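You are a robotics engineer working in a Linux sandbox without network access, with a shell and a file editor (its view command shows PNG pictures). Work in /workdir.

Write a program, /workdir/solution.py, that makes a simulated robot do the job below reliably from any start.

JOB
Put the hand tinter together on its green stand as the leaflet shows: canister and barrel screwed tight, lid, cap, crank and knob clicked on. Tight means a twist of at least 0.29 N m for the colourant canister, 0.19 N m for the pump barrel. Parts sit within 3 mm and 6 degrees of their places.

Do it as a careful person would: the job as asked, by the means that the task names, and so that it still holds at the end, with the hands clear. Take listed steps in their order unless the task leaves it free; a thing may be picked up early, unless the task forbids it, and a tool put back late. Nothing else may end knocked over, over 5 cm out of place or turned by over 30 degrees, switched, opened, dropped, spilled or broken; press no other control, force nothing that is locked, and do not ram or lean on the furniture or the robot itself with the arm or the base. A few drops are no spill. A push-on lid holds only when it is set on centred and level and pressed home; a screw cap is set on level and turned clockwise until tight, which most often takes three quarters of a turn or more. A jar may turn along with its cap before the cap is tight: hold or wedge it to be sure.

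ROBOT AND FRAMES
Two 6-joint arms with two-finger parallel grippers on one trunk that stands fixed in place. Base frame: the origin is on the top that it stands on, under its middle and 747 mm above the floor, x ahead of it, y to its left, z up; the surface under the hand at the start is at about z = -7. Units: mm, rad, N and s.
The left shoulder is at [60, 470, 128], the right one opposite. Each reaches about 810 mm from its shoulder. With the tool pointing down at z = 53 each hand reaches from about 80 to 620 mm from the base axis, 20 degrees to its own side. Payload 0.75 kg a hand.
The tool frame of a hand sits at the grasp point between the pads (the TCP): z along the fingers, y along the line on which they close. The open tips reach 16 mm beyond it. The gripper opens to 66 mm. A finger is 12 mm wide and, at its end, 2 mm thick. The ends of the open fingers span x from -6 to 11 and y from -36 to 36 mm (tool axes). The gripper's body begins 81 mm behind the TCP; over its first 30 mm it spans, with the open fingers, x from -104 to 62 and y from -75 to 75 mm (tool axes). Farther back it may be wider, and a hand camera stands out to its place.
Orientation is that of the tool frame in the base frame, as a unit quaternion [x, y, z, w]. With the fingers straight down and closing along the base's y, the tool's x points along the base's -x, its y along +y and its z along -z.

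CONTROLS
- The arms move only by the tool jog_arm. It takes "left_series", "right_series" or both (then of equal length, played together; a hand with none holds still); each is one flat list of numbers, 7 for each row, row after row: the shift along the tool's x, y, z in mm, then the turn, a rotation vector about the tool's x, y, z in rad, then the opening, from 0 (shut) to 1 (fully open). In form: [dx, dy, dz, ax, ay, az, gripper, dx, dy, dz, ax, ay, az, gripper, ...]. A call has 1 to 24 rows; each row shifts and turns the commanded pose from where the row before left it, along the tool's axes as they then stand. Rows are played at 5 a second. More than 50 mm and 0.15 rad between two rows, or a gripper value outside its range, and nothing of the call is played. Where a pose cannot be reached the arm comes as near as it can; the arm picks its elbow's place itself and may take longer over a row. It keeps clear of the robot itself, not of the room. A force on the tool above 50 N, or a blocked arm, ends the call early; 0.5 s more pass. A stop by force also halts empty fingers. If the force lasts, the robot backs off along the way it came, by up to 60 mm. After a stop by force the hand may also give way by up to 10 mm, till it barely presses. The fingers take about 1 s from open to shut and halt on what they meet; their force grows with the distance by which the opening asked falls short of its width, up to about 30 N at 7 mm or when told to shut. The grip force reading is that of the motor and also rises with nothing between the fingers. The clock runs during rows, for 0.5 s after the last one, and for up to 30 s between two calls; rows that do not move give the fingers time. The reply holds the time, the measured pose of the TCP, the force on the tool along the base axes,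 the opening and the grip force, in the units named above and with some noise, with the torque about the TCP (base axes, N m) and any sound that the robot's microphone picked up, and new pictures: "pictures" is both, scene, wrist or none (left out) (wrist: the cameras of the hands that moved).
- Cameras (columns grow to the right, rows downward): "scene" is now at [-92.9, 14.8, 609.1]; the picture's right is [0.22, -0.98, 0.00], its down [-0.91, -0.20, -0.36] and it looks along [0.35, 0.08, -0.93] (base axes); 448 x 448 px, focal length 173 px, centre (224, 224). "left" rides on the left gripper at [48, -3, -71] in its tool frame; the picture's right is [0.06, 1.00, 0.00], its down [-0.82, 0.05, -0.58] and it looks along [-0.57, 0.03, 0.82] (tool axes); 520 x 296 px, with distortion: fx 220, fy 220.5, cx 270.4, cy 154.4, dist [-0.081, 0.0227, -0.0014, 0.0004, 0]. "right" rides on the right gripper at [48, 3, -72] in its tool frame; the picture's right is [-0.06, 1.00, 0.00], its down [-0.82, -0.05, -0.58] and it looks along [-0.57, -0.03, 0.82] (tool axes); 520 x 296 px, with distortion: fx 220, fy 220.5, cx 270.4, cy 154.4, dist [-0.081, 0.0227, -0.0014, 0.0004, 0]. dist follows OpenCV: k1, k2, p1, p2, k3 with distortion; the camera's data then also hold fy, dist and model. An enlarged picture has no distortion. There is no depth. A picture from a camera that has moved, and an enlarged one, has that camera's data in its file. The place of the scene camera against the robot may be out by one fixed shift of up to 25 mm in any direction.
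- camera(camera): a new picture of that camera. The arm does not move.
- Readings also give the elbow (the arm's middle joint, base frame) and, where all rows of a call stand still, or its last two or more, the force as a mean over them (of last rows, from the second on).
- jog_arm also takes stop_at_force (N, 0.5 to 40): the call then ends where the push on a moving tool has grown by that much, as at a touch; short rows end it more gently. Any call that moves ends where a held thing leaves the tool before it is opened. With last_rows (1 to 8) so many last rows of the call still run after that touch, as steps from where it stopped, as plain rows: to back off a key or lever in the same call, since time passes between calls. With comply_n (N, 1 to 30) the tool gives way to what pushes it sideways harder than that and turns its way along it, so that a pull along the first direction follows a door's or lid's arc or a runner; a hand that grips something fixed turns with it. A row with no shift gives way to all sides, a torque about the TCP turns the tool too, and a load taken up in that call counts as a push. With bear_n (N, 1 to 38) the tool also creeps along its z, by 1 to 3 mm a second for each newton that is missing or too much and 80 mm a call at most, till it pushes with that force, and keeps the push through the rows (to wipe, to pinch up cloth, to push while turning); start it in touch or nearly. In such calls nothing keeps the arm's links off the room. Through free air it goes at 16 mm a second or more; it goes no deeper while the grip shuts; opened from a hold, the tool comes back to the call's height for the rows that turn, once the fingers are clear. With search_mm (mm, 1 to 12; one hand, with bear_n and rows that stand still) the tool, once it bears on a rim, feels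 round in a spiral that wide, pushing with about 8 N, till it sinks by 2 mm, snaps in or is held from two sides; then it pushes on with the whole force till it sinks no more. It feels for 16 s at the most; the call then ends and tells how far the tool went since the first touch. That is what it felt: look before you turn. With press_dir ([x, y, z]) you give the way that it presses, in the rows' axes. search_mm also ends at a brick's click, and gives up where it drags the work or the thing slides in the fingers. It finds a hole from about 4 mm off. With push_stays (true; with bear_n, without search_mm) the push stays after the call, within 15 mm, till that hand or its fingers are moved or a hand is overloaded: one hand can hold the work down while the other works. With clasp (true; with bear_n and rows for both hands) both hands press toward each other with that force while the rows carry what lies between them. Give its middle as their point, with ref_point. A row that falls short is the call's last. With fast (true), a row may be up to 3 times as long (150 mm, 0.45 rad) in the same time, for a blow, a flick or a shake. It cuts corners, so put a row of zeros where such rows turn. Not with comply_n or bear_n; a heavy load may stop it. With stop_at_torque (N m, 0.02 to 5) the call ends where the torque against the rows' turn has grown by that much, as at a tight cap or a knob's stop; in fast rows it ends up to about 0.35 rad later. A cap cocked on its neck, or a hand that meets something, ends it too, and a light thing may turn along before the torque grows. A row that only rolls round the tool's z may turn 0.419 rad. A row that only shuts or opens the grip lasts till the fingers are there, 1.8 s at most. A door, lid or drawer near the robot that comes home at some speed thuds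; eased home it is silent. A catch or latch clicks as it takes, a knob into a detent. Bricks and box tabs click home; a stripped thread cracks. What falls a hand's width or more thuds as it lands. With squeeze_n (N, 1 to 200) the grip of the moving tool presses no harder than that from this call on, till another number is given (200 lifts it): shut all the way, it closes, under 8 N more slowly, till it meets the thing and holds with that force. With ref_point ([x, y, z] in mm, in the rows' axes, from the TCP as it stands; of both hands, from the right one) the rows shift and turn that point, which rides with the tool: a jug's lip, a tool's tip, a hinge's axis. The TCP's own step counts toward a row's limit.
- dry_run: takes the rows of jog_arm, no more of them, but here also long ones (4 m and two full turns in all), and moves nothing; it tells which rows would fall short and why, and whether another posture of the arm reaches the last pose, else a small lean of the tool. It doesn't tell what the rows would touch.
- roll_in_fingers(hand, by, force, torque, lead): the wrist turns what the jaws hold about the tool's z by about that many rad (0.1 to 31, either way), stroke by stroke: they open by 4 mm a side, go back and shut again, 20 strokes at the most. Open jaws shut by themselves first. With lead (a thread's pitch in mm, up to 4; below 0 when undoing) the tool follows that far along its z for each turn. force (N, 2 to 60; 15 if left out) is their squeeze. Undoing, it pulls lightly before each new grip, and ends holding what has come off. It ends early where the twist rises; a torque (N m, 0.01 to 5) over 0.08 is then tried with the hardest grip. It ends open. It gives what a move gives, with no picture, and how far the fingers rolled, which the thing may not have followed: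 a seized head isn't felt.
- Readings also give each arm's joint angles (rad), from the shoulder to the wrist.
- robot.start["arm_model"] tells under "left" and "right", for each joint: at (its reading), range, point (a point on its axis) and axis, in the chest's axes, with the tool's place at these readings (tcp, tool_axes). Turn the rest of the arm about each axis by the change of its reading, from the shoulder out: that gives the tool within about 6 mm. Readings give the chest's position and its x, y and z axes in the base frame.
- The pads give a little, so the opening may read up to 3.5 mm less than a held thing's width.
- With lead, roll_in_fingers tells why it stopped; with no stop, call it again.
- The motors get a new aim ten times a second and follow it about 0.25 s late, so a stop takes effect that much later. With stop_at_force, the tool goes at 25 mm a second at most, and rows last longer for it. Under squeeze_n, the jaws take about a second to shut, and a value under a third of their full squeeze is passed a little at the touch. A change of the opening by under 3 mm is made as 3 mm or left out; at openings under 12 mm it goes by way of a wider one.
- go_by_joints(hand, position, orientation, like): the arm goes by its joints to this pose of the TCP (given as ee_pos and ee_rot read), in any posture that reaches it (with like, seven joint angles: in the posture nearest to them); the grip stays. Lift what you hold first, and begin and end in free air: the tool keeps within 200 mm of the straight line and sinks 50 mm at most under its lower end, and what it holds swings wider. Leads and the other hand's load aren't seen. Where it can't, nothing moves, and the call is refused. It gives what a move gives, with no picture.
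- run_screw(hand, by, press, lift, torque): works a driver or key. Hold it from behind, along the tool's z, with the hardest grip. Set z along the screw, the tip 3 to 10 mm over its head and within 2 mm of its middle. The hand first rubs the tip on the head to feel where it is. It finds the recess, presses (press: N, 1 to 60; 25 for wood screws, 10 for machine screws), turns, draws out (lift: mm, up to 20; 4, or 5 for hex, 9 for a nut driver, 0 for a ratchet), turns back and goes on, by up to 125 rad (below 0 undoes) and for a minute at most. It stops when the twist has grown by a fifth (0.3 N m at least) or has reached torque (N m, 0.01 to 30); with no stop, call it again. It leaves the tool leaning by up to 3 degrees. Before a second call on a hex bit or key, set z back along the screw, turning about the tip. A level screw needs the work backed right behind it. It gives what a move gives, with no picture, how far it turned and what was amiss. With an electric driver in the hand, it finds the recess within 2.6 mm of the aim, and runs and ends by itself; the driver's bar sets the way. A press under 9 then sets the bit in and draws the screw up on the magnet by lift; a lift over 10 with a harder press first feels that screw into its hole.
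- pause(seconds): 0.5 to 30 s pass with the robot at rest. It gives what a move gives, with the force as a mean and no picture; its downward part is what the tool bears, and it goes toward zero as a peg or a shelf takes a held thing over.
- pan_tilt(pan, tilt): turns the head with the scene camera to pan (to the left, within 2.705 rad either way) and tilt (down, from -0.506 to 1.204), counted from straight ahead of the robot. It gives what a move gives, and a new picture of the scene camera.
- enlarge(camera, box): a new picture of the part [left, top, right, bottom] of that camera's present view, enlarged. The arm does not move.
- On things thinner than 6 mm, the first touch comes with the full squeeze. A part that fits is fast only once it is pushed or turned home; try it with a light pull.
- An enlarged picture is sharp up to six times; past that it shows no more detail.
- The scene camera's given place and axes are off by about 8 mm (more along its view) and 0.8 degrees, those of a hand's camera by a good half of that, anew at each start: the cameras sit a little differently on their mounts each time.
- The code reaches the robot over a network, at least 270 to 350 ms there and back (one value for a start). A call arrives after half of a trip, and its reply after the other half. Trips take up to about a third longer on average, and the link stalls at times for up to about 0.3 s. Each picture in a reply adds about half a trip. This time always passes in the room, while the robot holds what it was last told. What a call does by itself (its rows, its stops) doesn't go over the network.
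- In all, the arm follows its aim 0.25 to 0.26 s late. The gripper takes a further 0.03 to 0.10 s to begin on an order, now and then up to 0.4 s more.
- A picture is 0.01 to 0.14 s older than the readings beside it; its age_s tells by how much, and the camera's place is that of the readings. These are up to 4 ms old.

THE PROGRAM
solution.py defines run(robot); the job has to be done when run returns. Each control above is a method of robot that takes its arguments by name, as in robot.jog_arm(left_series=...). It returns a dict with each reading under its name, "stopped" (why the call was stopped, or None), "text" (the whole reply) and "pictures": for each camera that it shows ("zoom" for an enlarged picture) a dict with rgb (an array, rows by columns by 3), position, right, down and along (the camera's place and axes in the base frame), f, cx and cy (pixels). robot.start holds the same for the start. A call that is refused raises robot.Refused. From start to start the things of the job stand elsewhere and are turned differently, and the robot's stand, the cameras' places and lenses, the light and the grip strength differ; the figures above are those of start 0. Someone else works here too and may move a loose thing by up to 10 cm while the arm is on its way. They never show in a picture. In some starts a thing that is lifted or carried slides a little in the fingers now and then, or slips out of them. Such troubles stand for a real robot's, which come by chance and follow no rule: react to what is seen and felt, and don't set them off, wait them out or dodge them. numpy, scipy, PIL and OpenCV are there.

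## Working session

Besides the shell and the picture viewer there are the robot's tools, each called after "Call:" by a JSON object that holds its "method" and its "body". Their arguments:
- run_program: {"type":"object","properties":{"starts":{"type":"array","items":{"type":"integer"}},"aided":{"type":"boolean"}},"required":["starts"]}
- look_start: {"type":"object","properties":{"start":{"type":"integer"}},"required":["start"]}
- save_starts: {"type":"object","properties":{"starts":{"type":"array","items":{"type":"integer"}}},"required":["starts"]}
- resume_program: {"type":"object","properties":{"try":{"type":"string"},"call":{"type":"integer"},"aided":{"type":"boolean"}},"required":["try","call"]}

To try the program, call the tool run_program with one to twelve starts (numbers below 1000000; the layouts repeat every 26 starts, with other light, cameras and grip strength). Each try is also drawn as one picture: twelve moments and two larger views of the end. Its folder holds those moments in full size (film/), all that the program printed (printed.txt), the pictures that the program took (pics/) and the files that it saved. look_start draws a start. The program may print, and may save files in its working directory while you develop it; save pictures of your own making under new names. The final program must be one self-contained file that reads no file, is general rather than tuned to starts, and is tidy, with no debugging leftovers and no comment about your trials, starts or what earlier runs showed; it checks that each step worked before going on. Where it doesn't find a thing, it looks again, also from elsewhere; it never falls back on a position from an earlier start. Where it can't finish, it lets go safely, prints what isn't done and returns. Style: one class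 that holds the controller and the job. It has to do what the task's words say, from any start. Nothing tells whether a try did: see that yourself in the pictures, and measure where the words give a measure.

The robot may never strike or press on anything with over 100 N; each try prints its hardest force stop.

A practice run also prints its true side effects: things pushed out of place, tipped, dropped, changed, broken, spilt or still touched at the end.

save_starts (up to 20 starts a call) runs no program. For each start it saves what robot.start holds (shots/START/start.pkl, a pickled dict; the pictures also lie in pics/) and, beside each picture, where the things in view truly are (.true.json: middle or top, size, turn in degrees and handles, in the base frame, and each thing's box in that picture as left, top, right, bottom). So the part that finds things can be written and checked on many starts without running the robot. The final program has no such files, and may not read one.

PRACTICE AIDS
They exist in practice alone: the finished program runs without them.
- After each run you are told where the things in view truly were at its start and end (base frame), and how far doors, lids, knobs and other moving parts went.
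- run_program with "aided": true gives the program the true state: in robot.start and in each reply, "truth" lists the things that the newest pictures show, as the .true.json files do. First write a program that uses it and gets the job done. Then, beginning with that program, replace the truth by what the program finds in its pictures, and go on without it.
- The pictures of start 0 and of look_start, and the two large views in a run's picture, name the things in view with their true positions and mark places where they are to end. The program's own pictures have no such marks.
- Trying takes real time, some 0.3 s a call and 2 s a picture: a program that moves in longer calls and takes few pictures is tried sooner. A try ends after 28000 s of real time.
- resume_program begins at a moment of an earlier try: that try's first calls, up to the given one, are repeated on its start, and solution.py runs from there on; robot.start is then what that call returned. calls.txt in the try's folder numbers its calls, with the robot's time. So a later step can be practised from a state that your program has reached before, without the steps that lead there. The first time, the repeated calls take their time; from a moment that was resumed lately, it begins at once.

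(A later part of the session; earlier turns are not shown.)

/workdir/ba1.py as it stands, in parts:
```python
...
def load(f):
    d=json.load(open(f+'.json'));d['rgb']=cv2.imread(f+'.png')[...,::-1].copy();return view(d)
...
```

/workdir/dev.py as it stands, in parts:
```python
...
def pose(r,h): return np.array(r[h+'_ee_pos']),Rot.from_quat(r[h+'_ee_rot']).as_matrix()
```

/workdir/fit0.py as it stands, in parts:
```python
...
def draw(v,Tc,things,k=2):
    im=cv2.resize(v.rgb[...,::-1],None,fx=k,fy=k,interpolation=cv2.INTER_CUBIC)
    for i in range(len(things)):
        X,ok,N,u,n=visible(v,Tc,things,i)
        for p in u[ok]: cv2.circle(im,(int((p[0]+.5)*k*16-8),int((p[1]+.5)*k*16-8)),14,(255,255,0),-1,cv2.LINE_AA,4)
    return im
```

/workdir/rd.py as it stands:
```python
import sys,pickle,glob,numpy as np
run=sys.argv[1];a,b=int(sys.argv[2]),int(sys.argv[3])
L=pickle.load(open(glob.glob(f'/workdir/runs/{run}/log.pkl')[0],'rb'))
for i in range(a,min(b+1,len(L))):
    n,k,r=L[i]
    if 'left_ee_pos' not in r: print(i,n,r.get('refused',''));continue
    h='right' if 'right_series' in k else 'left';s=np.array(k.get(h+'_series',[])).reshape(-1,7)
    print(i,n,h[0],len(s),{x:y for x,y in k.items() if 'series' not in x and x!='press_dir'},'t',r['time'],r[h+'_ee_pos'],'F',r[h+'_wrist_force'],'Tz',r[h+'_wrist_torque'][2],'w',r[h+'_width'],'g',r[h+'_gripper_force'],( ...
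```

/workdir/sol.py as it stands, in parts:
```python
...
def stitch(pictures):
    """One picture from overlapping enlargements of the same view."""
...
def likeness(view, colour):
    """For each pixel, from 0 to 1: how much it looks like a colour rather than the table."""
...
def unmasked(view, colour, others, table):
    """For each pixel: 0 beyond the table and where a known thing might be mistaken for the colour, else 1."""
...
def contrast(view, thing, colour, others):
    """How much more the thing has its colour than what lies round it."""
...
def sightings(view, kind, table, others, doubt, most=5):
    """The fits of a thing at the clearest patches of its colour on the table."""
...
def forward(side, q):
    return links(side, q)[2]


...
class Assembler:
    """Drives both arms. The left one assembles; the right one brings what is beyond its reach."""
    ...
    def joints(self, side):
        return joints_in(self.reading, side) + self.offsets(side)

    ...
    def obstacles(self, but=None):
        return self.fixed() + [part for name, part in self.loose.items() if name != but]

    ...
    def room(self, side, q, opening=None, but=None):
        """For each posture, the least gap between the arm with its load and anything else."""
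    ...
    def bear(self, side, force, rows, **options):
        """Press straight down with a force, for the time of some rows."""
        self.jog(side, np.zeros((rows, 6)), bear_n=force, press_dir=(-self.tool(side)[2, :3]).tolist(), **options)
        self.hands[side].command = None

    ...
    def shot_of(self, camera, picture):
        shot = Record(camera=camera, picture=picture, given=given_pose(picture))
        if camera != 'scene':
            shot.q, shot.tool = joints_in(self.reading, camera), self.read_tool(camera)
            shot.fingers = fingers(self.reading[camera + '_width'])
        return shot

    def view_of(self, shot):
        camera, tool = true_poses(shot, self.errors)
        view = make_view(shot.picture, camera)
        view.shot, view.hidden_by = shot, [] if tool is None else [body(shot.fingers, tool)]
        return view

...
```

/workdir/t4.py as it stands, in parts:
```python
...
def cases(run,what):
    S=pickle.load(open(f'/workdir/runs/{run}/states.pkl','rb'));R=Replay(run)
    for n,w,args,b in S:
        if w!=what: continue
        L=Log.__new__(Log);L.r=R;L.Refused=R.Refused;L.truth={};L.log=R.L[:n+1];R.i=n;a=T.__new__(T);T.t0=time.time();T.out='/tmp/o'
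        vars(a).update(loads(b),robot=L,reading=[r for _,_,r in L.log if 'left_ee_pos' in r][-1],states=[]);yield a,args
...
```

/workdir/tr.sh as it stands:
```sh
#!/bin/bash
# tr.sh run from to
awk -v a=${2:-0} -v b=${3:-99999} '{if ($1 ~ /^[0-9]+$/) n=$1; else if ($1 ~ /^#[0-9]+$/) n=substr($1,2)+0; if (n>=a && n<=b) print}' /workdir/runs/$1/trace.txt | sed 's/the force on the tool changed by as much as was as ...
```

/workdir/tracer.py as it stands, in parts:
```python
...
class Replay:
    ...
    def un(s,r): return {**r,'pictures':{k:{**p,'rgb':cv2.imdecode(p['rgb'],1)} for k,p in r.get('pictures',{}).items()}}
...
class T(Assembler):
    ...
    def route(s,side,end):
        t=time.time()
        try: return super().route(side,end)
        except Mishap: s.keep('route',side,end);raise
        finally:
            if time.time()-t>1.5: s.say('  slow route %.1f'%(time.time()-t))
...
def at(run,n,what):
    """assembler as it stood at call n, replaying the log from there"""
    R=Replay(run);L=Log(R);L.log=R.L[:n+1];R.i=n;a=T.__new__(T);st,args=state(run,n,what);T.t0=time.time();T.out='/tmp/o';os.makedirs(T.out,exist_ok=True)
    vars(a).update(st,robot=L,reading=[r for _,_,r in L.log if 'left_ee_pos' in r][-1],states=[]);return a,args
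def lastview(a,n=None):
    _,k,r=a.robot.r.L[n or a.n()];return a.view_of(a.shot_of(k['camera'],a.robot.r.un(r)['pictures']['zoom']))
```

```bash
cd /workdir && python3 rd.py 040_start3 627 660; python3 rd.py 040_start3 735 780
```

```text
627 jog_arm l 1 {} t 1148.1 [233.1, 71.6, 264.9] F [0.4, -2.1, 0.3] Tz -0.08 w 10.9 g 33.1 
628 jog_arm l 2 {} t 1149.4 [233.2, 70.5, 261.6] F [0.2, -0.1, 1.8] Tz -0.01 w 10.9 g 32.8 
629 jog_arm l 2 {} t 1150.6 [233.3, 70.0, 258.4] F [0.1, -0.3, 0.6] Tz 0.0 w 10.9 g 32.6 
630 jog_arm l 2 {} t 1151.8 [233.5, 69.8, 257.2] F [0.1, 1.9, 3.9] Tz -0.05 w 10.9 g 33.1 
631 jog_arm l 2 {} t 1153.2 [234.1, 73.3, 256.0] F [1.2, -5.0, 3.8] Tz -0.07 w 10.9 g 33.4 
632 jog_arm l 3 {} t 1154.6 [234.2, 73.4, 254.8] F [-0.9, 0.1, 8.1] Tz -0.03 w 10.9 g 33.4 
633 jog_arm l 2 {} t 1155.8 [234.2, 73.1, 254.7] F [0.0, 5.3, 1.8] Tz 0.01 w 10.9 g 32.8 
634 jog_arm l 3 {} t 1157.3 [234.3, 72.7, 253.7] F [-0.5, -0.3, 10.9] Tz 0.03 w 10.9 g 33.0 
635 jog_arm l 3 {} t 1158.7 [234.2, 72.3, 252.7] F [-1.2, -1.3, 11.7] Tz 0.04 w 10.9 g 32.9 
636 jog_arm l 3 {} t 1160.2 [234.5, 72.4, 250.3] F [-1.7, -1.4, 13.1] Tz -0.03 w 10.9 g 32.9 
637 jog_arm l 2 {} t 1161.4 [234.5, 72.3, 250.0] F [-1.2, 3.2, 6.1] Tz -0.01 w 10.9 g 33.3 
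638 jog_arm l 3 {} t 1162.9 [234.6, 72.3, 249.9] F [-2.2, -0.5, 11.8] Tz -0.03 w 10.9 g 32.4 
639 jog_arm l 3 {} t 1164.4 [234.3, 72.5, 249.1] F [-1.3, -1.8, 13.1] Tz 0.0 w 10.9 g 33.3 
640 jog_arm l 3 {} t 1165.9 [234.4, 72.5, 248.3] F [-1.9, 0.4, 13.4] Tz -0.01 w 10.9 g 33.3 
641 jog_arm l 1 {} t 1166.9 [234.4, 72.7, 247.9] F [-0.1, -1.9, 0.9] Tz -0.04 w 10.9 g 32.4 
642 jog_arm l 1 {} t 1168.1 [234.4, 72.7, 247.9] F [0.2, -2.3, 0.4] Tz -0.03 w 25.8 g 0.1 
643 jog_arm l 7 {} t 1170.3 [208.6, 66.3, 289.8] F [-0.2, 5.9, -3.5] Tz -0.07 w 25.8 g 0.0 
644 enlarge 
645 jog_arm l 1 {} t 1173.6 [208.9, 65.3, 289.9] F [0.7, -1.8, 1.2] Tz 0.0 w 65.8 g 0.1 
646 jog_arm l 9 {} t 1176.4 [143.2, 138.5, 274.1] F [-0.2, -3.5, 2.4] Tz 0.1 w 65.8 g 0.0 
647 enlarge 
648 jog_arm l 1 {} t 1179.4 [143.3, 138.8, 274.5] F [0.1, -2.1, 1.0] Tz -0.04 w 0.0 g 25.1 
649 jog_arm l 11 {} t 1182.4 [241.3, 73.0, 312.4] F [-3.1, 6.4, -4.6] Tz 0.1 w 0.0 g 25.3 
650 jog_arm l 5 {'stop_at_force': 22.0} t 1184.3 [239.9, 74.6, 294.8] F [3.8, -7.2, 3.4] Tz -0.02 w 0.0 g 25.7 
651 jog_arm l 2 {'stop_at_force': 22.0} t 1185.6 [238.0, 72.9, 287.8] F [3.3, -6.7, 3.8] Tz -0.04 w 0.0 g 25.1 
652 jog_arm l 2 {'stop_at_force': 22.0} t 1186.8 [240.6, 73.4, 281.3] F [3.1, -6.9, 3.7] Tz 0.01 w 0.0 g 25.8 
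653 jog_arm l 1 {} t 1187.9 [238.7, 75.3, 282.0] F [-1.2, 3.7, -2.8] Tz -0.03 w 0.0 g 25.1 
654 jog_arm l 1 {} t 1189.0 [238.5, 74.5, 282.0] F [-1.7, 4.7, -3.0] Tz 0.01 w 0.0 g 25.3 
655 jog_arm l 2 {} t 1190.2 [239.4, 71.2, 274.0] F [-2.2, 5.4, -2.9] Tz 0.01 w 0.0 g 25.0 
656 jog_arm l 21 {'bear_n': 10} t 1195.3 [240.0, 70.0, 269.6] F [2.0, -4.8, 13.8] Tz -0.01 w 0.0 g 25.6 
657 jog_arm l 21 {'bear_n': 16} t 1200.4 [239.8, 70.6, 235.4] F [0.9, -4.0, 11.0] Tz 0.02 w 0.0 g 24.9 
658 go_by_joints l 0 {'hand': 'left', 'position': [240.52645137921678, 69.86122623413885, 245.47076553136924], 'like': [1.1540080841849156, 0.27950915146109745, 0.0, 1.1398619426997347, -0.015600328519082994, 1.7102132276095559, 0.9726941434864178], 'orientation': [0.08940279383387544, 0.9959475535033764, -0.0014969708183029202, 0.009662825865442499]} t 1201.5 [239.8, 70.4, 235.4] F [-0.5, 1.5, 2.2] Tz 0.0 w 0.0 g 25.6 
659 jog_arm l 11 {} t 1204.6 [239.7, 70.9, 314.2] F [-2.9, 7.0, -4.4] Tz -0.04 w 0.0 g 25.7 
660 enlarge 
735 jog_arm l 2 {} t 1315.3 [239.1, 71.5, 241.5] F [-0.5, 2.9, 6.9] Tz -0.05 w 10.9 g 33.0 
736 jog_arm l 3 {} t 1316.7 [239.2, 71.4, 241.4] F [1.5, 0.2, 12.9] Tz -0.05 w 10.9 g 32.6 
737 jog_arm l 3 {} t 1318.2 [239.2, 71.5, 239.7] F [2.5, -1.7, 11.8] Tz -0.03 w 10.9 g 33.2 
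738 jog_arm l 2 {} t 1319.4 [239.2, 71.6, 239.6] F [2.3, -1.5, 13.4] Tz -0.04 w 10.9 g 33.4 
739 jog_arm l 3 {} t 1320.9 [239.5, 71.4, 239.0] F [1.3, -0.7, 13.3] Tz -0.06 w 10.9 g 32.4 
740 jog_arm l 3 {} t 1322.4 [239.4, 71.3, 237.3] F [0.2, -0.5, 13.5] Tz -0.06 w 10.9 g 32.8 
741 jog_arm l 2 {} t 1323.6 [239.4, 71.3, 237.0] F [-1.5, 3.8, 8.6] Tz -0.04 w 10.9 g 33.4 
742 jog_arm l 3 {} t 1325.1 [239.4, 71.1, 236.3] F [2.4, -2.3, 13.4] Tz -0.02 w 10.9 g 33.0 
743 jog_arm l 3 {} t 1326.5 [239.4, 71.3, 234.5] F [1.2, -0.4, 12.6] Tz -0.04 w 10.9 g 33.2 
744 jog_arm l 2 {} t 1327.7 [239.4, 71.4, 234.3] F [-0.6, 2.2, 8.9] Tz 0.03 w 10.9 g 32.9 
745 jog_arm l 3 {} t 1329.2 [239.4, 71.2, 232.2] F [0.7, -1.8, 12.7] Tz -0.04 w 10.9 g 33.3 
746 jog_arm l 2 {} t 1330.4 [239.4, 71.1, 231.8] F [1.2, -2.5, 13.3] Tz -0.04 w 10.9 g 32.9 
747 jog_arm l 3 {} t 1331.9 [239.4, 71.3, 230.7] F [1.3, -2.0, 13.0] Tz -0.05 w 10.9 g 33.0 
748 jog_arm l 3 {} t 1333.3 [239.4, 71.4, 229.6] F [1.5, -0.4, 11.3] Tz 0.0 w 10.9 g 33.5 
749 jog_arm l 2 {} t 1334.6 [239.4, 71.4, 229.5] F [-0.8, 2.1, 6.4] Tz 0.0 w 10.9 g 32.7 
750 jog_arm l 3 {} t 1336.0 [239.5, 71.4, 229.5] F [0.2, 1.4, 9.4] Tz 0.01 w 10.9 g 32.7 
751 jog_arm l 3 {} t 1337.5 [239.4, 71.3, 228.7] F [-1.1, 2.3, 10.1] Tz -0.01 w 10.9 g 32.5 
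752 jog_arm l 3 {} t 1338.9 [239.3, 71.4, 227.0] F [-0.3, 1.5, 10.6] Tz 0.04 w 10.9 g 33.0 
753 jog_arm l 2 {} t 1340.2 [239.4, 71.4, 226.9] F [2.2, -1.8, 12.2] Tz 0.01 w 10.9 g 32.5 
754 jog_arm l 3 {} t 1341.6 [239.2, 71.7, 226.3] F [0.1, 0.7, 10.5] Tz -0.01 w 10.9 g 33.0 
755 jog_arm l 3 {} t 1343.0 [239.2, 71.8, 225.9] F [1.2, -0.6, 12.6] Tz 0.0 w 10.9 g 33.4 
756 jog_arm l 3 {} t 1344.5 [239.4, 71.5, 225.3] F [0.2, 1.7, 11.5] Tz 0.0 w 10.9 g 33.3 
757 jog_arm l 1 {} t 1345.5 [239.4, 71.4, 225.2] F [0.3, 0.2, 4.2] Tz 0.02 w 10.9 g 32.7 
758 jog_arm l 1 {} t 1347.2 [239.4, 71.1, 225.2] F [0.1, -0.3, -0.4] Tz 0.0 w 25.8 g 0.1 
759 jog_arm l 7 {} t 1349.4 [238.8, 72.7, 272.8] F [-1.8, 5.5, -2.3] Tz -0.02 w 25.8 g 0.1 
760 enlarge 
761 jog_arm l 1 {} t 1352.5 [238.3, 73.5, 273.1] F [-1.4, 4.3, -2.6] Tz -0.02 w 65.8 g 0.1 
762 jog_arm l 5 {} t 1354.6 [206.4, 93.2, 294.9] F [1.0, -4.9, 2.7] Tz -0.04 w 65.8 g 0.0 
763 jog_arm l 5 {} t 1356.4 [174.4, 118.9, 242.2] F [1.1, -4.3, 1.0] Tz 0.0 w 65.8 g 0.0 
764 enlarge 
765 jog_arm l 1 {} t 1359.3 [174.7, 119.0, 241.9] F [0.5, -3.2, 0.1] Tz -0.03 w 0.0 g 26.1 
766 jog_arm l 10 {} t 1362.1 [238.9, 73.4, 293.5] F [-2.8, 6.3, -3.7] Tz 0.07 w 0.0 g 25.8 
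767 jog_arm l 4 {'stop_at_force': 22.0} t 1363.8 [238.1, 74.5, 278.3] F [2.4, -6.4, 2.9] Tz -0.03 w 0.0 g 26.0 
768 jog_arm l 2 {'stop_at_force': 22.0} t 1365.5 [238.6, 72.7, 270.2] F [-0.4, -0.4, 0.8] Tz 0.04 w 0.0 g 25.5 
769 jog_arm l 2 {'stop_at_force': 22.0} t 1366.9 [240.1, 73.8, 266.1] F [2.2, -6.0, 3.7] Tz 0.08 w 0.0 g 25.9 
770 jog_arm l 1 {} t 1368.0 [238.1, 75.4, 266.1] F [-1.3, 1.4, -2.2] Tz 0.03 w 0.0 g 25.9 
771 jog_arm l 1 {} t 1369.0 [238.8, 75.7, 266.4] F [-1.4, 2.9, -2.8] Tz 0.05 w 0.0 g 26.4 
772 jog_arm l 1 {} t 1370.1 [238.9, 75.8, 266.4] F [-1.8, 3.2, -1.7] Tz 0.06 w 0.0 g 26.1 
773 jog_arm l 1 {} t 1371.2 [239.8, 73.8, 266.1] F [-0.5, -2.5, 0.3] Tz 0.02 w 0.0 g 25.9 
774 jog_arm l 1 {} t 1372.4 [239.3, 74.7, 266.3] F [-1.5, 3.6, -2.3] Tz 0.03 w 0.0 g 25.4 
775 jog_arm l 2 {} t 1373.6 [240.6, 72.1, 261.8] F [-0.5, 0.6, 1.0] Tz 0.02 w 0.0 g 25.9 
776 jog_arm l 17 {'bear_n': 10} t 1377.9 [240.0, 71.3, 254.7] F [1.5, -3.9, 13.1] Tz 0.03 w 0.0 g 26.4 
777 jog_arm l 17 {'bear_n': 16} t 1382.1 [239.7, 71.9, 228.0] F [1.1, -3.4, 13.0] Tz 0.01 w 0.0 g 25.9 
778 go_by_joints l 0 {'hand': 'left', 'position': [240.44075973745424, 71.77992817659445, 238.95190320277337], 'like': [1.153225263277878, 0.26484625376486615, 0.0, 1.1833403606796913, -0.017328380573680403, 1.6762149428089206, 0.864266766634039], 'orientation': [0.1429909813351711, 0.9896492350537658, -0.002685579203370831, 0.011864167844534564]} t 1383.2 [239.7, 72.0, 228.0] F [-0.3, -0.5, 1.0] Tz 0.04 w 0.0 g 25.7 
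779 jog_arm l 10 {} t 1386.0 [239.4, 72.7, 301.0] F [-2.9, 6.2, -4.4] Tz 0.07 w 0.0 g 25.7 
780 enlarge 
```

```bash
cd /workdir && python3 rd.py 040_start0 604 633 | cut -c1-110; python3 rd.py 040_start1 609 630| cut -c1-110;  python3 rd.py 040_start1 660 671| cut -c1-110; python3 rd.py 040_start3 679 682;python3 rd.py 040_start3 799 803
```

```text
604 jog_arm l 3 {} t 1046.1 [235.8, 174.4, 272.1] F [0.8, -0.1, 1.1] Tz -0.02 w 10.9 g 30.5 
605 jog_arm l 3 {} t 1047.5 [234.7, 172.6, 264.3] F [1.0, -1.2, 1.2] Tz 0.04 w 10.9 g 30.1 
606 jog_arm l 2 {} t 1048.8 [234.7, 173.9, 258.5] F [1.3, -3.5, 1.6] Tz 0.01 w 10.9 g 30.2 
607 jog_arm l 2 {} t 1050.0 [235.2, 173.3, 253.8] F [-1.5, 3.5, -3.5] Tz -0.04 w 10.9 g 29.9 
608 jog_arm l 2 {} t 1051.2 [235.9, 172.3, 250.3] F [-1.4, 2.4, -1.7] Tz 0.03 w 10.9 g 29.9 
609 jog_arm l 2 {} t 1052.4 [236.4, 171.6, 246.7] F [-1.6, 1.7, 0.9] Tz 0.02 w 10.9 g 30.2 
610 jog_arm l 2 {} t 1053.6 [234.9, 173.5, 246.0] F [1.7, -2.5, 4.0] Tz 0.06 w 10.9 g 29.9 
611 jog_arm l 3 {} t 1055.0 [235.2, 173.3, 242.2] F [-0.8, -0.3, 3.6] Tz -0.02 w 10.9 g 30.0 
612 jog_arm l 2 {} t 1056.2 [235.0, 173.6, 239.7] F [2.6, -2.8, 2.1] Tz 0.01 w 10.9 g 30.0 
613 jog_arm l 2 {} t 1057.4 [235.4, 173.3, 235.9] F [-1.7, -0.2, 3.6] Tz 0.01 w 10.9 g 29.8 
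614 jog_arm l 2 {} t 1058.6 [235.1, 173.8, 234.6] F [1.2, -2.0, 3.8] Tz 0.04 w 10.9 g 30.2 
615 jog_arm l 2 {} t 1059.8 [235.3, 173.1, 231.1] F [0.1, 0.3, 4.2] Tz -0.04 w 10.9 g 30.2 
616 jog_arm l 2 {} t 1061.0 [235.0, 173.5, 229.0] F [1.4, -2.7, 2.9] Tz -0.06 w 10.9 g 30.0 
617 jog_arm l 2 {} t 1062.2 [235.1, 173.0, 225.7] F [0.4, 0.9, 2.9] Tz 0.04 w 10.9 g 29.9 
618 jog_arm l 2 {} t 1063.7 [234.9, 173.8, 224.4] F [0.7, -1.2, 2.1] Tz -0.02 w 10.9 g 29.5 
619 jog_arm l 2 {} t 1064.9 [234.9, 173.5, 221.5] F [1.2, 0.5, 3.6] Tz 0.04 w 10.9 g 30.0 
620 jog_arm l 2 {} t 1066.1 [235.1, 173.2, 218.5] F [0.5, -0.7, 3.8] Tz 0.04 w 10.9 g 29.9 
621 jog_arm l 2 {} t 1067.3 [234.9, 173.1, 215.3] F [2.1, -2.7, 4.1] Tz 0.01 w 10.9 g 29.8 
622 jog_arm l 2 {} t 1068.5 [235.0, 173.2, 211.6] F [0.2, -2.2, 3.3] Tz 0.01 w 10.9 g 29.7 
623 jog_arm l 2 {} t 1069.7 [234.7, 173.4, 207.5] F [1.7, -1.5, 3.9] Tz 0.03 w 10.9 g 30.3 
624 jog_arm l 2 {} t 1070.9 [235.3, 173.1, 202.0] F [-0.4, 0.5, 1.7] Tz 0.02 w 10.9 g 30.1 
625 jog_arm l 2 {} t 1072.1 [234.9, 173.9, 199.9] F [1.2, -3.8, 3.0] Tz 0.01 w 10.9 g 30.2 
626 jog_arm l 2 {} t 1073.3 [235.2, 173.1, 195.9] F [-0.1, 0.2, 3.4] Tz 0.04 w 10.9 g 30.2 
627 jog_arm l 2 {} t 1074.5 [235.3, 173.2, 191.5] F [1.5, -2.0, 3.7] Tz 0.0 w 10.9 g 30.2 
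628 jog_arm l 2 {} t 1075.7 [235.2, 173.1, 189.3] F [0.1, -1.1, 3.4] Tz -0.07 w 10.9 g 30.5 
629 jog_arm l 2 {} t 1076.9 [234.9, 172.8, 186.8] F [-2.7, 2.0, 8.2] Tz 0.05 w 10.9 g 29.5 
630 jog_arm l 2 {} t 1078.2 [235.1, 172.4, 186.8] F [-1.5, 0.4, 11.2] Tz 0.09 w 10.9 g 30.1 
631 jog_arm l 3 {} t 1079.5 [235.1, 172.1, 186.9] F [-1.0, -0.2, 14.4] Tz 0.04 w 10.9 g 30.1 
632 jog_arm l 1 {} t 1080.6 [234.6, 172.6, 186.9] F [-0.8, 0.9, -1.3] Tz 0.05 w 10.9 g 29.6 
633 jog_arm l 1 {} t 1081.8 [235.3, 173.0, 187.0] F [-0.3, 0.7, -0.9] Tz -0.02 w 26.0 g 0.0 
609 jog_arm l 3 {} t 1114.7 [182.2, 86.7, 261.9] F [2.1, -4.8, 1.6] Tz 0.05 w 10.6 g 33.2 
610 jog_arm l 2 {} t 1115.9 [181.1, 87.3, 258.0] F [0.4, -0.9, 0.0] Tz 0.04 w 10.6 g 33.2 
611 jog_arm l 1 {} t 1117.0 [181.7, 87.2, 257.1] F [-0.8, 2.5, -0.3] Tz 0.03 w 10.6 g 33.5 
612 jog_arm l 2 {} t 1118.3 [182.1, 86.3, 255.3] F [-0.3, -0.1, 0.4] Tz -0.01 w 10.6 g 33.2 
613 jog_arm l 2 {} t 1119.5 [182.3, 86.0, 254.2] F [-0.6, 0.7, 0.0] Tz -0.04 w 10.6 g 32.9 
614 jog_arm l 2 {} t 1120.7 [182.6, 85.0, 251.0] F [0.4, 1.4, -1.0] Tz -0.03 w 10.6 g 32.8 
615 jog_arm l 2 {} t 1121.9 [181.2, 86.8, 248.4] F [2.1, -4.4, 2.6] Tz 0.06 w 10.6 g 32.7 
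616 jog_arm l 2 {} t 1123.2 [181.0, 86.5, 247.0] F [1.6, -2.5, 4.6] Tz 0.05 w 10.6 g 33.3 
617 jog_arm l 2 {} t 1124.4 [181.6, 85.8, 244.8] F [0.5, 0.2, 5.2] Tz -0.06 w 10.6 g 33.2 
618 jog_arm l 2 {} t 1125.6 [181.9, 85.9, 243.4] F [-1.3, 1.0, 3.8] Tz 0.04 w 10.6 g 33.2 
619 jog_arm l 2 {} t 1126.8 [182.1, 85.9, 243.2] F [-0.4, -0.7, 6.2] Tz 0.0 w 10.6 g 32.6 
620 jog_arm l 3 {} t 1128.2 [181.4, 85.3, 241.7] F [0.6, -0.2, 4.7] Tz 0.02 w 10.6 g 33.2 
621 jog_arm l 2 {} t 1129.5 [181.7, 85.8, 240.7] F [-0.1, -0.7, 4.1] Tz -0.02 w 10.6 g 33.4 
622 jog_arm l 3 {} t 1130.9 [181.3, 86.1, 238.8] F [0.9, -2.5, 6.6] Tz 0.07 w 10.6 g 32.7 
623 jog_arm l 2 {} t 1132.1 [181.2, 86.3, 237.9] F [0.2, 0.7, 4.4] Tz 0.04 w 10.6 g 33.3 
624 jog_arm l 2 {} t 1133.3 [181.3, 86.2, 237.5] F [0.5, -1.7, 6.4] Tz 0.04 w 10.6 g 32.5 
625 jog_arm l 3 {} t 1134.8 [181.6, 85.7, 236.0] F [-0.4, 1.7, 5.6] Tz -0.06 w 10.6 g 33.0 
626 jog_arm l 2 {} t 1136.0 [181.5, 85.6, 235.9] F [1.1, -1.5, 5.6] Tz -0.06 w 10.6 g 33.2 
627 jog_arm l 3 {} t 1137.4 [181.8, 85.8, 234.1] F [0.5, -0.9, 6.9] Tz -0.03 w 10.6 g 33.5 
628 jog_arm l 2 {} t 1138.6 [181.7, 85.9, 233.6] F [0.2, -0.9, 6.2] Tz 0.0 w 10.6 g 32.9 
629 jog_arm l 2 {} t 1139.8 [181.6, 85.6, 231.8] F [0.6, -1.1, 5.6] Tz 0.03 w 10.6 g 33.1 
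630 jog_arm l 2 {} t 1141.0 [181.7, 85.9, 230.9] F [0.0, -1.9, 5.5] Tz 0.01 w 10.6 g 32.3 
660 jog_arm l 2 {} t 1180.3 [181.4, 85.7, 196.1] F [1.0, 0.1, 4.8] Tz 0.04 w 10.6 g 32.8 
661 jog_arm l 3 {} t 1181.7 [181.3, 85.7, 194.3] F [0.2, -2.5, 5.9] Tz 0.03 w 10.6 g 33.5 
662 jog_arm l 2 {} t 1182.9 [181.3, 85.7, 193.9] F [0.0, -1.7, 5.2] Tz 0.03 w 10.6 g 33.0 
663 jog_arm l 3 {} t 1184.3 [181.6, 85.6, 192.6] F [-0.1, 0.3, 4.3] Tz 0.06 w 10.6 g 32.9 
664 jog_arm l 2 {} t 1185.6 [181.5, 86.0, 192.0] F [0.3, -3.1, 6.0] Tz -0.03 w 10.6 g 32.9 
665 jog_arm l 2 {} t 1186.8 [181.4, 86.1, 190.0] F [0.9, -2.4, 5.4] Tz 0.05 w 10.6 g 32.9 
666 jog_arm l 2 {} t 1188.0 [181.4, 86.1, 189.8] F [0.8, -0.8, 5.5] Tz 0.04 w 10.6 g 33.0 
667 jog_arm l 2 {} t 1189.2 [181.5, 86.1, 188.4] F [-0.6, 0.5, 4.8] Tz 0.0 w 10.6 g 32.6 
668 jog_arm l 2 {} t 1190.5 [181.3, 86.1, 188.3] F [0.7, -0.3, 3.2] Tz 0.01 w 10.6 g 33.3 
669 jog_arm l 2 {} t 1191.7 [181.1, 85.7, 187.6] F [-1.1, 0.0, 4.7] Tz 0.03 w 10.6 g 32.6 
670 jog_arm l 1 {} t 1192.7 [181.1, 85.7, 187.6] F [-0.2, 0.4, 1.8] Tz 0.04 w 10.6 g 32.4 
671 jog_arm l 1 {} t 1193.9 [181.1, 85.9, 187.6] F [-1.0, 1.3, -1.3] Tz 0.0 w 25.8 g 0.1 
679 jog_arm l 1 {} t 1243.4 [237.8, 71.1, 205.3] F [-3.3, 5.4, -2.1] Tz 0.02 w 25.6 g 0.0 
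680 jog_arm l 1 {'squeeze_n': 200} t 1244.8 [238.6, 70.7, 205.5] F [-0.6, 2.2, -0.5] Tz 0.04 w 10.9 g 33.2 
681 jog_arm l 12 {'stop_at_force': 27.0} t 1248.1 [239.6, 68.1, 258.4] F [-2.3, 4.5, -3.9] Tz 0.05 w 10.9 g 33.3 
682 jog_arm l 2 {} t 1249.3 [239.9, 68.8, 271.9] F [-2.3, 5.5, -3.6] Tz -0.07 w 10.9 g 33.2 
799 jog_arm l 1 {'squeeze_n': 200} t 1421.2 [237.8, 76.4, 200.8] F [1.2, -2.9, 1.4] Tz 0.03 w 10.9 g 32.5 
800 jog_arm l 14 {'stop_at_force': 27.0} t 1425.2 [237.8, 75.5, 261.1] F [-1.2, 2.8, -4.0] Tz 0.03 w 10.9 g 32.8 
801 jog_arm l 2 {} t 1426.5 [238.0, 76.6, 275.6] F [-2.3, 5.1, -4.4] Tz -0.06 w 10.9 g 32.6 
802 enlarge 
803 jog_arm l 2 {} t 1429.2 [239.7, 76.6, 269.6] F [-0.3, 0.1, 1.3] Tz 0.0 w 10.9 g 32.9 
```

```bash
cd /workdir
cat > t9.py <<'E'
import sys,glob,pickle,tracer
from tracer import *
for d in sorted(glob.glob('runs/'+sys.argv[1])):
    run=d[5:]
    for n,what,args,_ in pickle.load(open(d+'/states.pkl','rb')):
        if what!='route': continue
        a,(side,end)=tracer.at(run,n,'route');q=a.joints(side)
        print(run,n,side,'from',forward(side,q)[:3,3],q.round(2).tolist(),'to',forward(side,end)[:3,3],end.round(2).tolist(),a.room(side,np.array([q,end])))
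        t=time.time()
        try: c=Assembler.route(a,side,end);print('   ok',len(c),'%.1f'%(time.time()-t))
        except Mishap as e: print('  ',e)
E
python3 t9.py '040*'; ./tr.sh 040_start5 0 140 | cut -c1-250; ./tr.sh 040_start8 50 140; for s in 0 1 3 4 10; do grep "screw sum" runs/040_start$s/trace.txt | tail -1 | rev | cut -c1-60 | rev; done
```

```text
040_start1 77 left from [189.9 131.8 123.4] [-1.24, 0.41, 1.44, 0.06, 1.82, 0.12] to [-83.5 136.5 107. ] [-2.29, 0.36, 1.69, 0.59, 1.61, -0.01] [25. 25.]
   there is no free way
040_start1 334 right from [ 109.7 -210.8  218.9] [1.39, -0.86, 2.51, -0.02, 0.61, 0.03] to [182.6 -25.5 397.9] [1.28, 0.07, 1.02, 0.05, 1.44, -2.87] [ 25. -inf]
   there is no room for the hand
040_start1 345 right from [352.8 -49.8 341.7] [0.75, 0.52, 0.54, 0.59, 1.81, -2.39] to [ 382.9 -114.6  272.9] [0.51, 0.28, 1.29, 0.87, 1.49, -2.9] [ 25. -inf]
   there is no room for the hand
040_start10 15 left from [275.7 297.  197.3] [-0.27, -0.47, 2.26, -0.64, 1.17, 0.8] to [308.9  89.3 194.8] [-0.99, 0.64, 0.76, -0.02, 2.09, -2.14] [ 25. -inf]
   there is no room for the hand
040_start2 358 right from [ -59.9 -106.9  215.5] [2.3, 0.0, 1.85, -0.89, 1.38, 1.78] to [296.6  44.4 187.9] [0.87, 0.88, 0.55, 0.88, 1.76, 1.25] [25. 25.]
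   ok 5 0.9
040_start3 23 left from [ 88.9 148.2 183.9] [-1.97, -0.22, 2.2, 0.93, 1.22, 2.36] to [280.   65.8 199.5] [-1.08, 0.68, 0.67, 0.02, 2.13, 1.45] [ 25. -inf]
   there is no room for the hand
040_start3 31 left from [269.1 184.8 185.9] [-0.65, -0.21, 2.06, -0.61, 1.06, -2.86] to [234.3  48.3 200.9] [-1.17, 0.66, 0.71, -0.02, 2.12, -1.45] [ 25. -inf]
   there is no room for the hand
040_start4 15 left from [263.4 249.  188.9] [-0.35, 0.03, 1.93, -0.76, 1.71, 0.18] to [ 91.  270.  186.2] [-1.86, -1.12, 2.68, 0.59, 0.89, -2.9] [ 25. -inf]
   there is no room for the hand
040_start5 132 left from [ 181.  -166.3  152.9] [-1.52, 0.92, 0.46, 0.47, 1.37, -0.89] to [-163.5   29.4  163.8] [-2.33, 0.25, 1.7, 0.97, 1.01, 2.57] [25. 25.]
   there is no free way
040_start5 276 left from [219.1  44.8 133.1] [-1.06, 0.33, 1.48, -0.35, 1.33, 0.89] to [-171.5   93.3  181.8] [-2.35, 0.09, 1.73, 0.61, 1.09, -2.72] [25. 25.]
   ok 5 1.1
040_start8 91 left from [-216.2  156.5  109.8] [-2.63, 0.46, 1.56, 0.77, 1.57, -2.18] to [336.3  51.5 217.2] [-0.99, 0.56, 0.8, -0.0, 1.79, 0.01] [25. 25.]
   there is no free way
040_start8 132 left from [-181.7   68.2  194.1] [-2.26, 0.37, 1.22, 0.35, 1.55, -2.29] to [256.7  25.6 215.9] [-1.25, 0.26, 1.31, 0.24, 1.32, 2.02] [25. 25.]
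   there is no free way
 12 t8 room [([519.0, 345.0], 1.08), ([699.0, -503.0], 0.8)]
 42 t108 cal left 13 [-0.5 0.4 0.1 3.6 1.4 1.5] [0.9 1.3 6.8] stand [175.1 146.5 -3.9] -75.1
 42 t108 room [([529.0, 354.0], 1.07), ([722.0, -501.0], 0.6)]
 42 t108 survey scene {'seal': None, 'canister': 0.99, 'paddle': 0.84, 'lid': 1.05, 'crank': 1.14, 'valve': 0.78, 'barrel': 1.26, 'plunger': 0.8, 'cap': 0.91, 'collar': 1.0, 'knob': 1.04}
 42 t108 STEP seal 150s
 42 t108 search seal
 50 t135 survey scene {'seal': None, 'canister': 1.05, 'paddle': 0.82, 'lid': 1.05, 'crank': 1.13, 'valve': 0.83, 'barrel': 1.24, 'plunger': 0.8, 'cap': 0.95, 'collar': 1.01, 'knob': 1.04}
 65 t135 survey scene {'seal': None, 'canister': 0.95, 'paddle': 0.81, 'lid': 1.04, 'crank': 1.12, 'valve': 0.92, 'barrel': None, 'plunger': 0.84, 'cap': 0.95, 'collar': 1.04, 'knob': 1.04}
 69 t179 survey left {'seal': None}
 73 t187 survey left {'seal': None}
 80 t205 survey left {'seal': None}
 86 t219 survey left {'seal': None}
 89 t225 survey left {'seal': None}
 95 t237 survey left {'seal': None}
 103 t256 survey left {'seal': None}
 107 t262 survey left {'seal': None}
 113 t277 survey left {'seal': None}
 119 t292 survey left {'seal': None}
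 123 t299 survey left {'seal': None}
 127 t310 survey left {'seal': None}
 131 t320 survey left {'seal': None}
seal: there is no free way
 133 t326 STEP seal 351s
 133 t326 search seal
 50 t133 take left score -8.2 slant 0 site 8 w 36.7 [ 80.3 154.6 12.4]
 #51 the held thing left the tool heard: thud F [0.2, -0.5, 0.6] Tz 0.03 w 11.6 
seal: it slipped out of the fingers
 54 t141 STEP seal 178s
 54 t141 search seal
 62 t148 survey scene {'seal': None, 'canister': 0.72, 'paddle': 0.78, 'lid': 1.08, 'crank': 1.06, 'valve': 0.98, 'barrel': 1.14, 'plunger': 0.68, 'cap': 0.96, 'collar': 1.08, 'knob': 1.09}
 77 t148 survey scene {'seal': None, 'canister': 0.76, 'paddle': 0.78, 'lid': 1.08, 'crank': None, 'valve': 0.97, 'barrel': 1.14, 'plunger': 0.72, 'cap': 1.1, 'collar': 1.04, 'knob': 1.09}
 81 t192 survey left {'seal': None}
 84 t200 survey left {'seal': None}
 90 t213 survey left {'seal': None}
seal: there is no free way
 92 t218 STEP seal 270s
 92 t218 search seal
 103 t234 survey scene {'seal': None, 'canister': 0.8, 'paddle': 0.79, 'lid': 1.08, 'crank': 1.05, 'valve': 0.98, 'barrel': 1.14, 'plunger': 0.69, 'cap': 1.1, 'collar': 1.09, 'knob': 1.08}
 118 t234 survey scene {'seal': None, 'canister': 0.76, 'paddle': 0.78, 'lid': 1.08, 'crank': None, 'valve': 0.97, 'barrel': 1.15, 'plunger': 0.71, 'cap': 1.1, 'collar': 1.04, 'knob': 1.09}
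 122 t278 survey left {'seal': None}
 126 t290 survey left {'seal': None}
 131 t301 survey left {'seal': None}
seal: there is no free way
Giving up: the seal could not be fitted. Not done: seal, canister, paddle, lid, crank, valve, barrel, plunger, cap, collar, knob.
 137 t321 END ['seal', 'canister', 'paddle', 'lid', 'crank', 'valve', 'barrel', 'plunger', 'cap', 'collar', 'knob'] 379s cpu 80bash: rev: command not found
bash: rev: command not found
bash: rev: command not found
bash: rev: command not found
bash: rev: command not found
bash: rev: command not found
bash: rev: command not found
bash: rev: command not found
bash: rev: command not found
bash: rev: command not found
```

```bash
cd /workdir && python3 - <<'E'
import cv2,glob
a=cv2.imread('runs/040_start5/v0042_survey.jpg');print(a.shape)
cv2.imwrite('/tmp/m.jpg',cv2.resize(a,None,fx=1200/a.shape[1],fy=1200/a.shape[1],interpolation=cv2.INTER_AREA))
E
for s in 0 1 3 4 10; do grep "screw sum" runs/040_start$s/trace.txt | tail -1 | awk '{print $(NF-3),$(NF-2),$(NF-1),$NF}'; done; cat t7.py t8.py t4.py
```

```text
(851, 1254, 3)
1.0/0.10 1.0/0.08 1.0/0.08 0.4/0.29
0.8/0.09 0.8/0.25 0.1/-0.24 0.4/0.24
0.9/0.11 0.9/0.18 0.3/-0.24 0.4/0.72
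0.4/0.10 0.4/0.20 0.3/-0.33 0.4/0.81
0.9/0.05 0.9/0.25 0.3/-0.34 0.4/0.76
from t4 import *
F=[];rt=sol.rated
def spy(v,k,f,o,e=None): f=rt(v,k,f,o,e);f.c=contrast(v,f,k.colour,o);f.S=f.solids;F.append(f);return f
sol.rated=spy
ims=[]
for spec in sys.argv[1:]:
    run,ns=spec.split(':');ns=[int(x) for x in ns.split(',')]
    for a,(side,name,r) in cases(run,'look_over'):
        if a.n()+1 not in ns: continue
        v=lastview(a,a.n()+1);F.clear();f=a.sight_again(v,name);old=a.loose[name]
        print(run,a.n()+1,name,' | '.join('r%.2f s%.2f a%.2f c%.2f sh%.1f %s'%(f.rating,f.support,f.all_round,f.c,f.shown,(f.place-old.place).round()) for f in F))
        b=max(F,key=lambda f:f.support);ims.append(np.vstack([draw(v,[body(b.S,b.pose)],1,others=False),cv2.cvtColor(np.uint8(255*likeness(v,KINDS[name].colour)),cv2.COLOR_GRAY2BGR)]))
cv2.imwrite('/tmp/m.jpg',cv2.resize(np.hstack(ims),None,fx=min(1,3.4/len(ims)),fy=min(1,3.4/len(ims)),interpolation=cv2.INTER_AREA))
"""all re-sightings in some runs"""
from t4 import *
from multiprocessing import Pool
def job(run):
    cv2.setNumThreads(1);o=[]
    for a,(side,name,r) in cases(run,'look_over'):
        if a.rack: a.rack[0].pose[2,3]=a.table.height
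        if name in a.racked: a.loose[name].level=a.table.height+4
        v=lastview(a,a.n()+1);f=a.sight_again(v,name);t=[t for t in a.robot.r.L[a.n()+1][2].get('truth',[]) if t['name']==NAMES[name]]
        d=norm(f.place-t[0]['centre']) if t and f.rating else 99;near=bool(t) and norm(a.loose[name].place-t[0]['centre'])<110
        o.append((name,near,'%s:%d'%(run.replace('_start','_'),a.n()+1),f.rating,d))
    return o
if __name__=='__main__':
    R=sum(Pool(2).map(job,[os.path.basename(r) for g in sys.argv[1:] for r in glob.glob('runs/'+g)]),[])
    for n in SHAPES:
        g=sorted(r[3] for r in R if r[0]==n and r[1] and r[4]<14)
        if g: print(n,len(g),'min/med %.2f %.2f'%(g[0],g[len(g)//2]),'| weak',['%s %.2f d%.0f'%r[2:] for r in R if r[0]==n and r[1] and (r[3]<.65 or r[4]>=14)][:6],'| false',['%s %.2f'%r[2:4] for r in R if r[0]==n and not r[1] and r[3]>.35][:6])
from tracer import *
import tracer
def cases(run,what):
    S=pickle.load(open(f'/workdir/runs/{run}/states.pkl','rb'));R=Replay(run)
    for n,w,args,b in S:
        if w!=what: continue
        L=Log.__new__(Log);L.r=R;L.Refused=R.Refused;L.truth={};L.log=R.L[:n+1];R.i=n;a=T.__new__(T);T.t0=time.time();T.out='/tmp/o'
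        vars(a).update(loads(b),robot=L,reading=[r for _,_,r in L.log if 'left_ee_pos' in r][-1],states=[]);yield a,args
if __name__=='__main__':
  F=[];rf=sol.refine
  def spy(*a): F.append(rf(*a));return F[-1]
  sol.refine=spy
  for s in (1,3,4,8):
    for a,(side,) in cases(f'037_start{s}','check_load'):
        l=a.hands[side].load
        if l.name not in sys.argv[1:]: continue
        old=l.pose;F.clear();KINDS[l.name].usual=5
        try: Assembler.check_load(a,side,lastview(a))
        except Mishap: pass
        o=[];G=[]
        for f in sorted(F,key=lambda f:-f.all_round):
            d=(f.pose-old)[:3,3]
            if all(norm(d-g)>2 for g in G): G.append(d);o.append('%.2f/%.2f %s%.0f'%(f.all_round,f.support,d[[0,2]].round(),untwist(f.pose@inv(old))[4]/DEG))
        f=F[0];print(s,a.n(),l.name,'%.2f/%.2f'%(f.all_round,f.support),(f.pose-old)[[0,2],3].round(),'|',' ; '.join(o[:3]))
```

View /tmp/m.jpg

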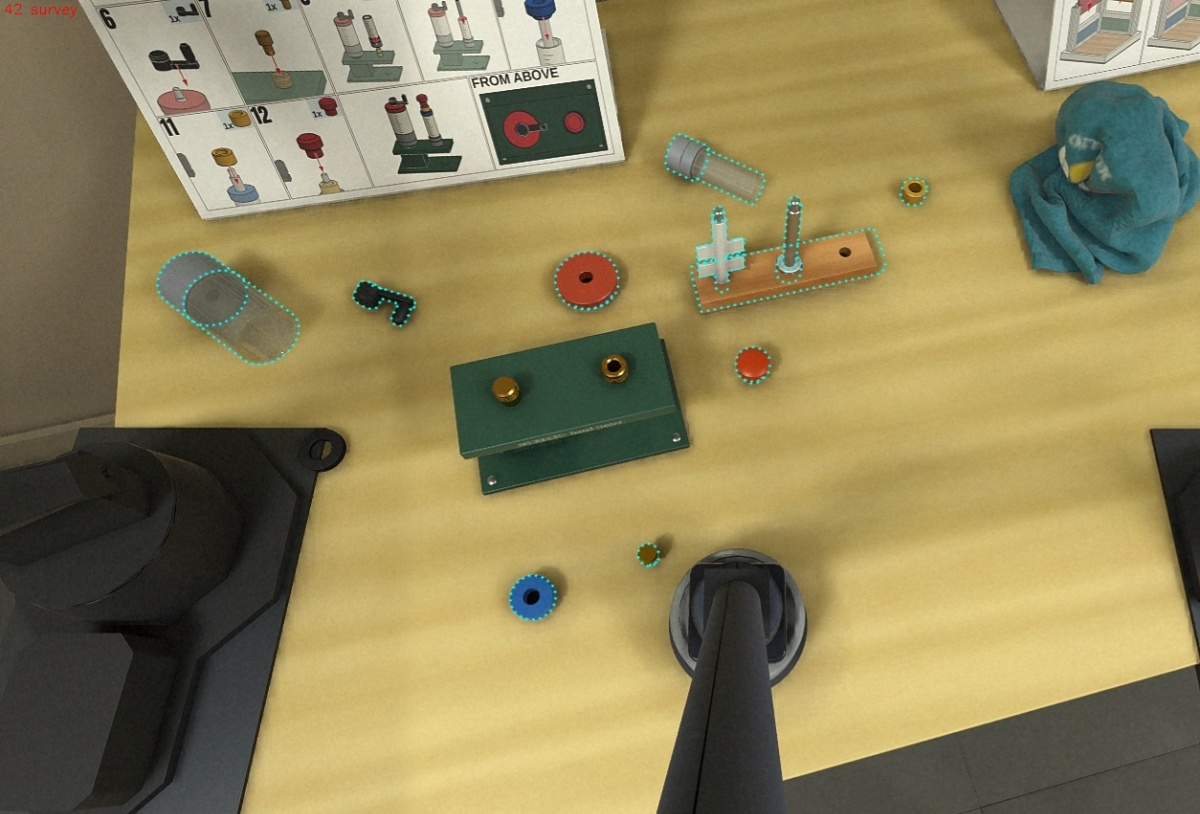

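```bash
cd /workdir && cat > t10.py <<'E'
"""rebuild survey views: python3 t10.py run call name"""
from t4 import *
def survey_view(a):
    L=a.robot.r.L;n=a.n()
    if L[n][0]=='enlarge' and L[n][1]['camera']!='scene' and any(x[1]=='step' and x[0]<n for x in a.S): return lastview(a,n)
    while not (L[n][0]=='enlarge' and L[n][1]['camera']=='scene'): n-=1
    k=15 if L[n][1]['box'][1]==269 else 6
    return a.view_of(a.shot_of('scene',stitch([a.robot.r.un(L[i][2])['pictures']['zoom'] for i in range(n-k+1,n+1)])))
def surveys(run):
    S=pickle.load(open(f'/workdir/runs/{run}/states.pkl','rb'))
    for a,(names,) in cases(run,'survey'):
        a.S=S;yield a,names
if __name__=='__main__':
    run,n,name=sys.argv[1],int(sys.argv[2]),sys.argv[3]
    for a,names in surveys(run):
        if a.n()!=n: continue
        v=survey_view(a)
        for k in names: a.loose.pop(k,None)
        o=a.obstacles();F=[f for f in sightings(v,KINDS[name],a.table,o,2.5) if hasattr(f,'pose')]
        for f in F: print(f.place,'tilt %.0f'%np.degrees(np.arccos(f.pose[2,2].clip(-1,1))),'r%.2f s%.2f a%.2f c%.2f sh%.2f'%(f.rating,f.support,f.all_round,contrast(v,f,KINDS[name].colour,o),f.shown))
        im=draw(v,F,1,others=False);m=likeness(v,KINDS[name].colour)*(0.3+0.7*unmasked(v,KINDS[name].colour,o,a.table))
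        im=np.hstack([im,cv2.cvtColor(np.uint8(255*m),cv2.COLOR_GRAY2BGR)]);k=min(1,1600/im.shape[1]);cv2.imwrite('/tmp/m.jpg',cv2.resize(im,None,fx=k,fy=k,interpolation=cv2.INTER_AREA));break
E
python3 t10.py 040_start5 42 seal
```

```text
[287.  331.8   0.2] tilt 0 r0.24 s0.39 a0.39 c0.38 sh1.00
[-120.4  -81.6    0.1] tilt 0 r0.06 s0.15 a0.16 c0.23 sh0.73
[ -92.6 -187.     0.2] tilt 0 r0.04 s0.19 a0.19 c0.13 sh1.00
[ -93.1 -185.2    0.1] tilt 0 r0.05 s0.23 a0.22 c0.13 sh1.00
[ -51.3 -343.8    0.1] tilt 0 r0.06 s0.19 a0.20 c0.19 sh0.61
```

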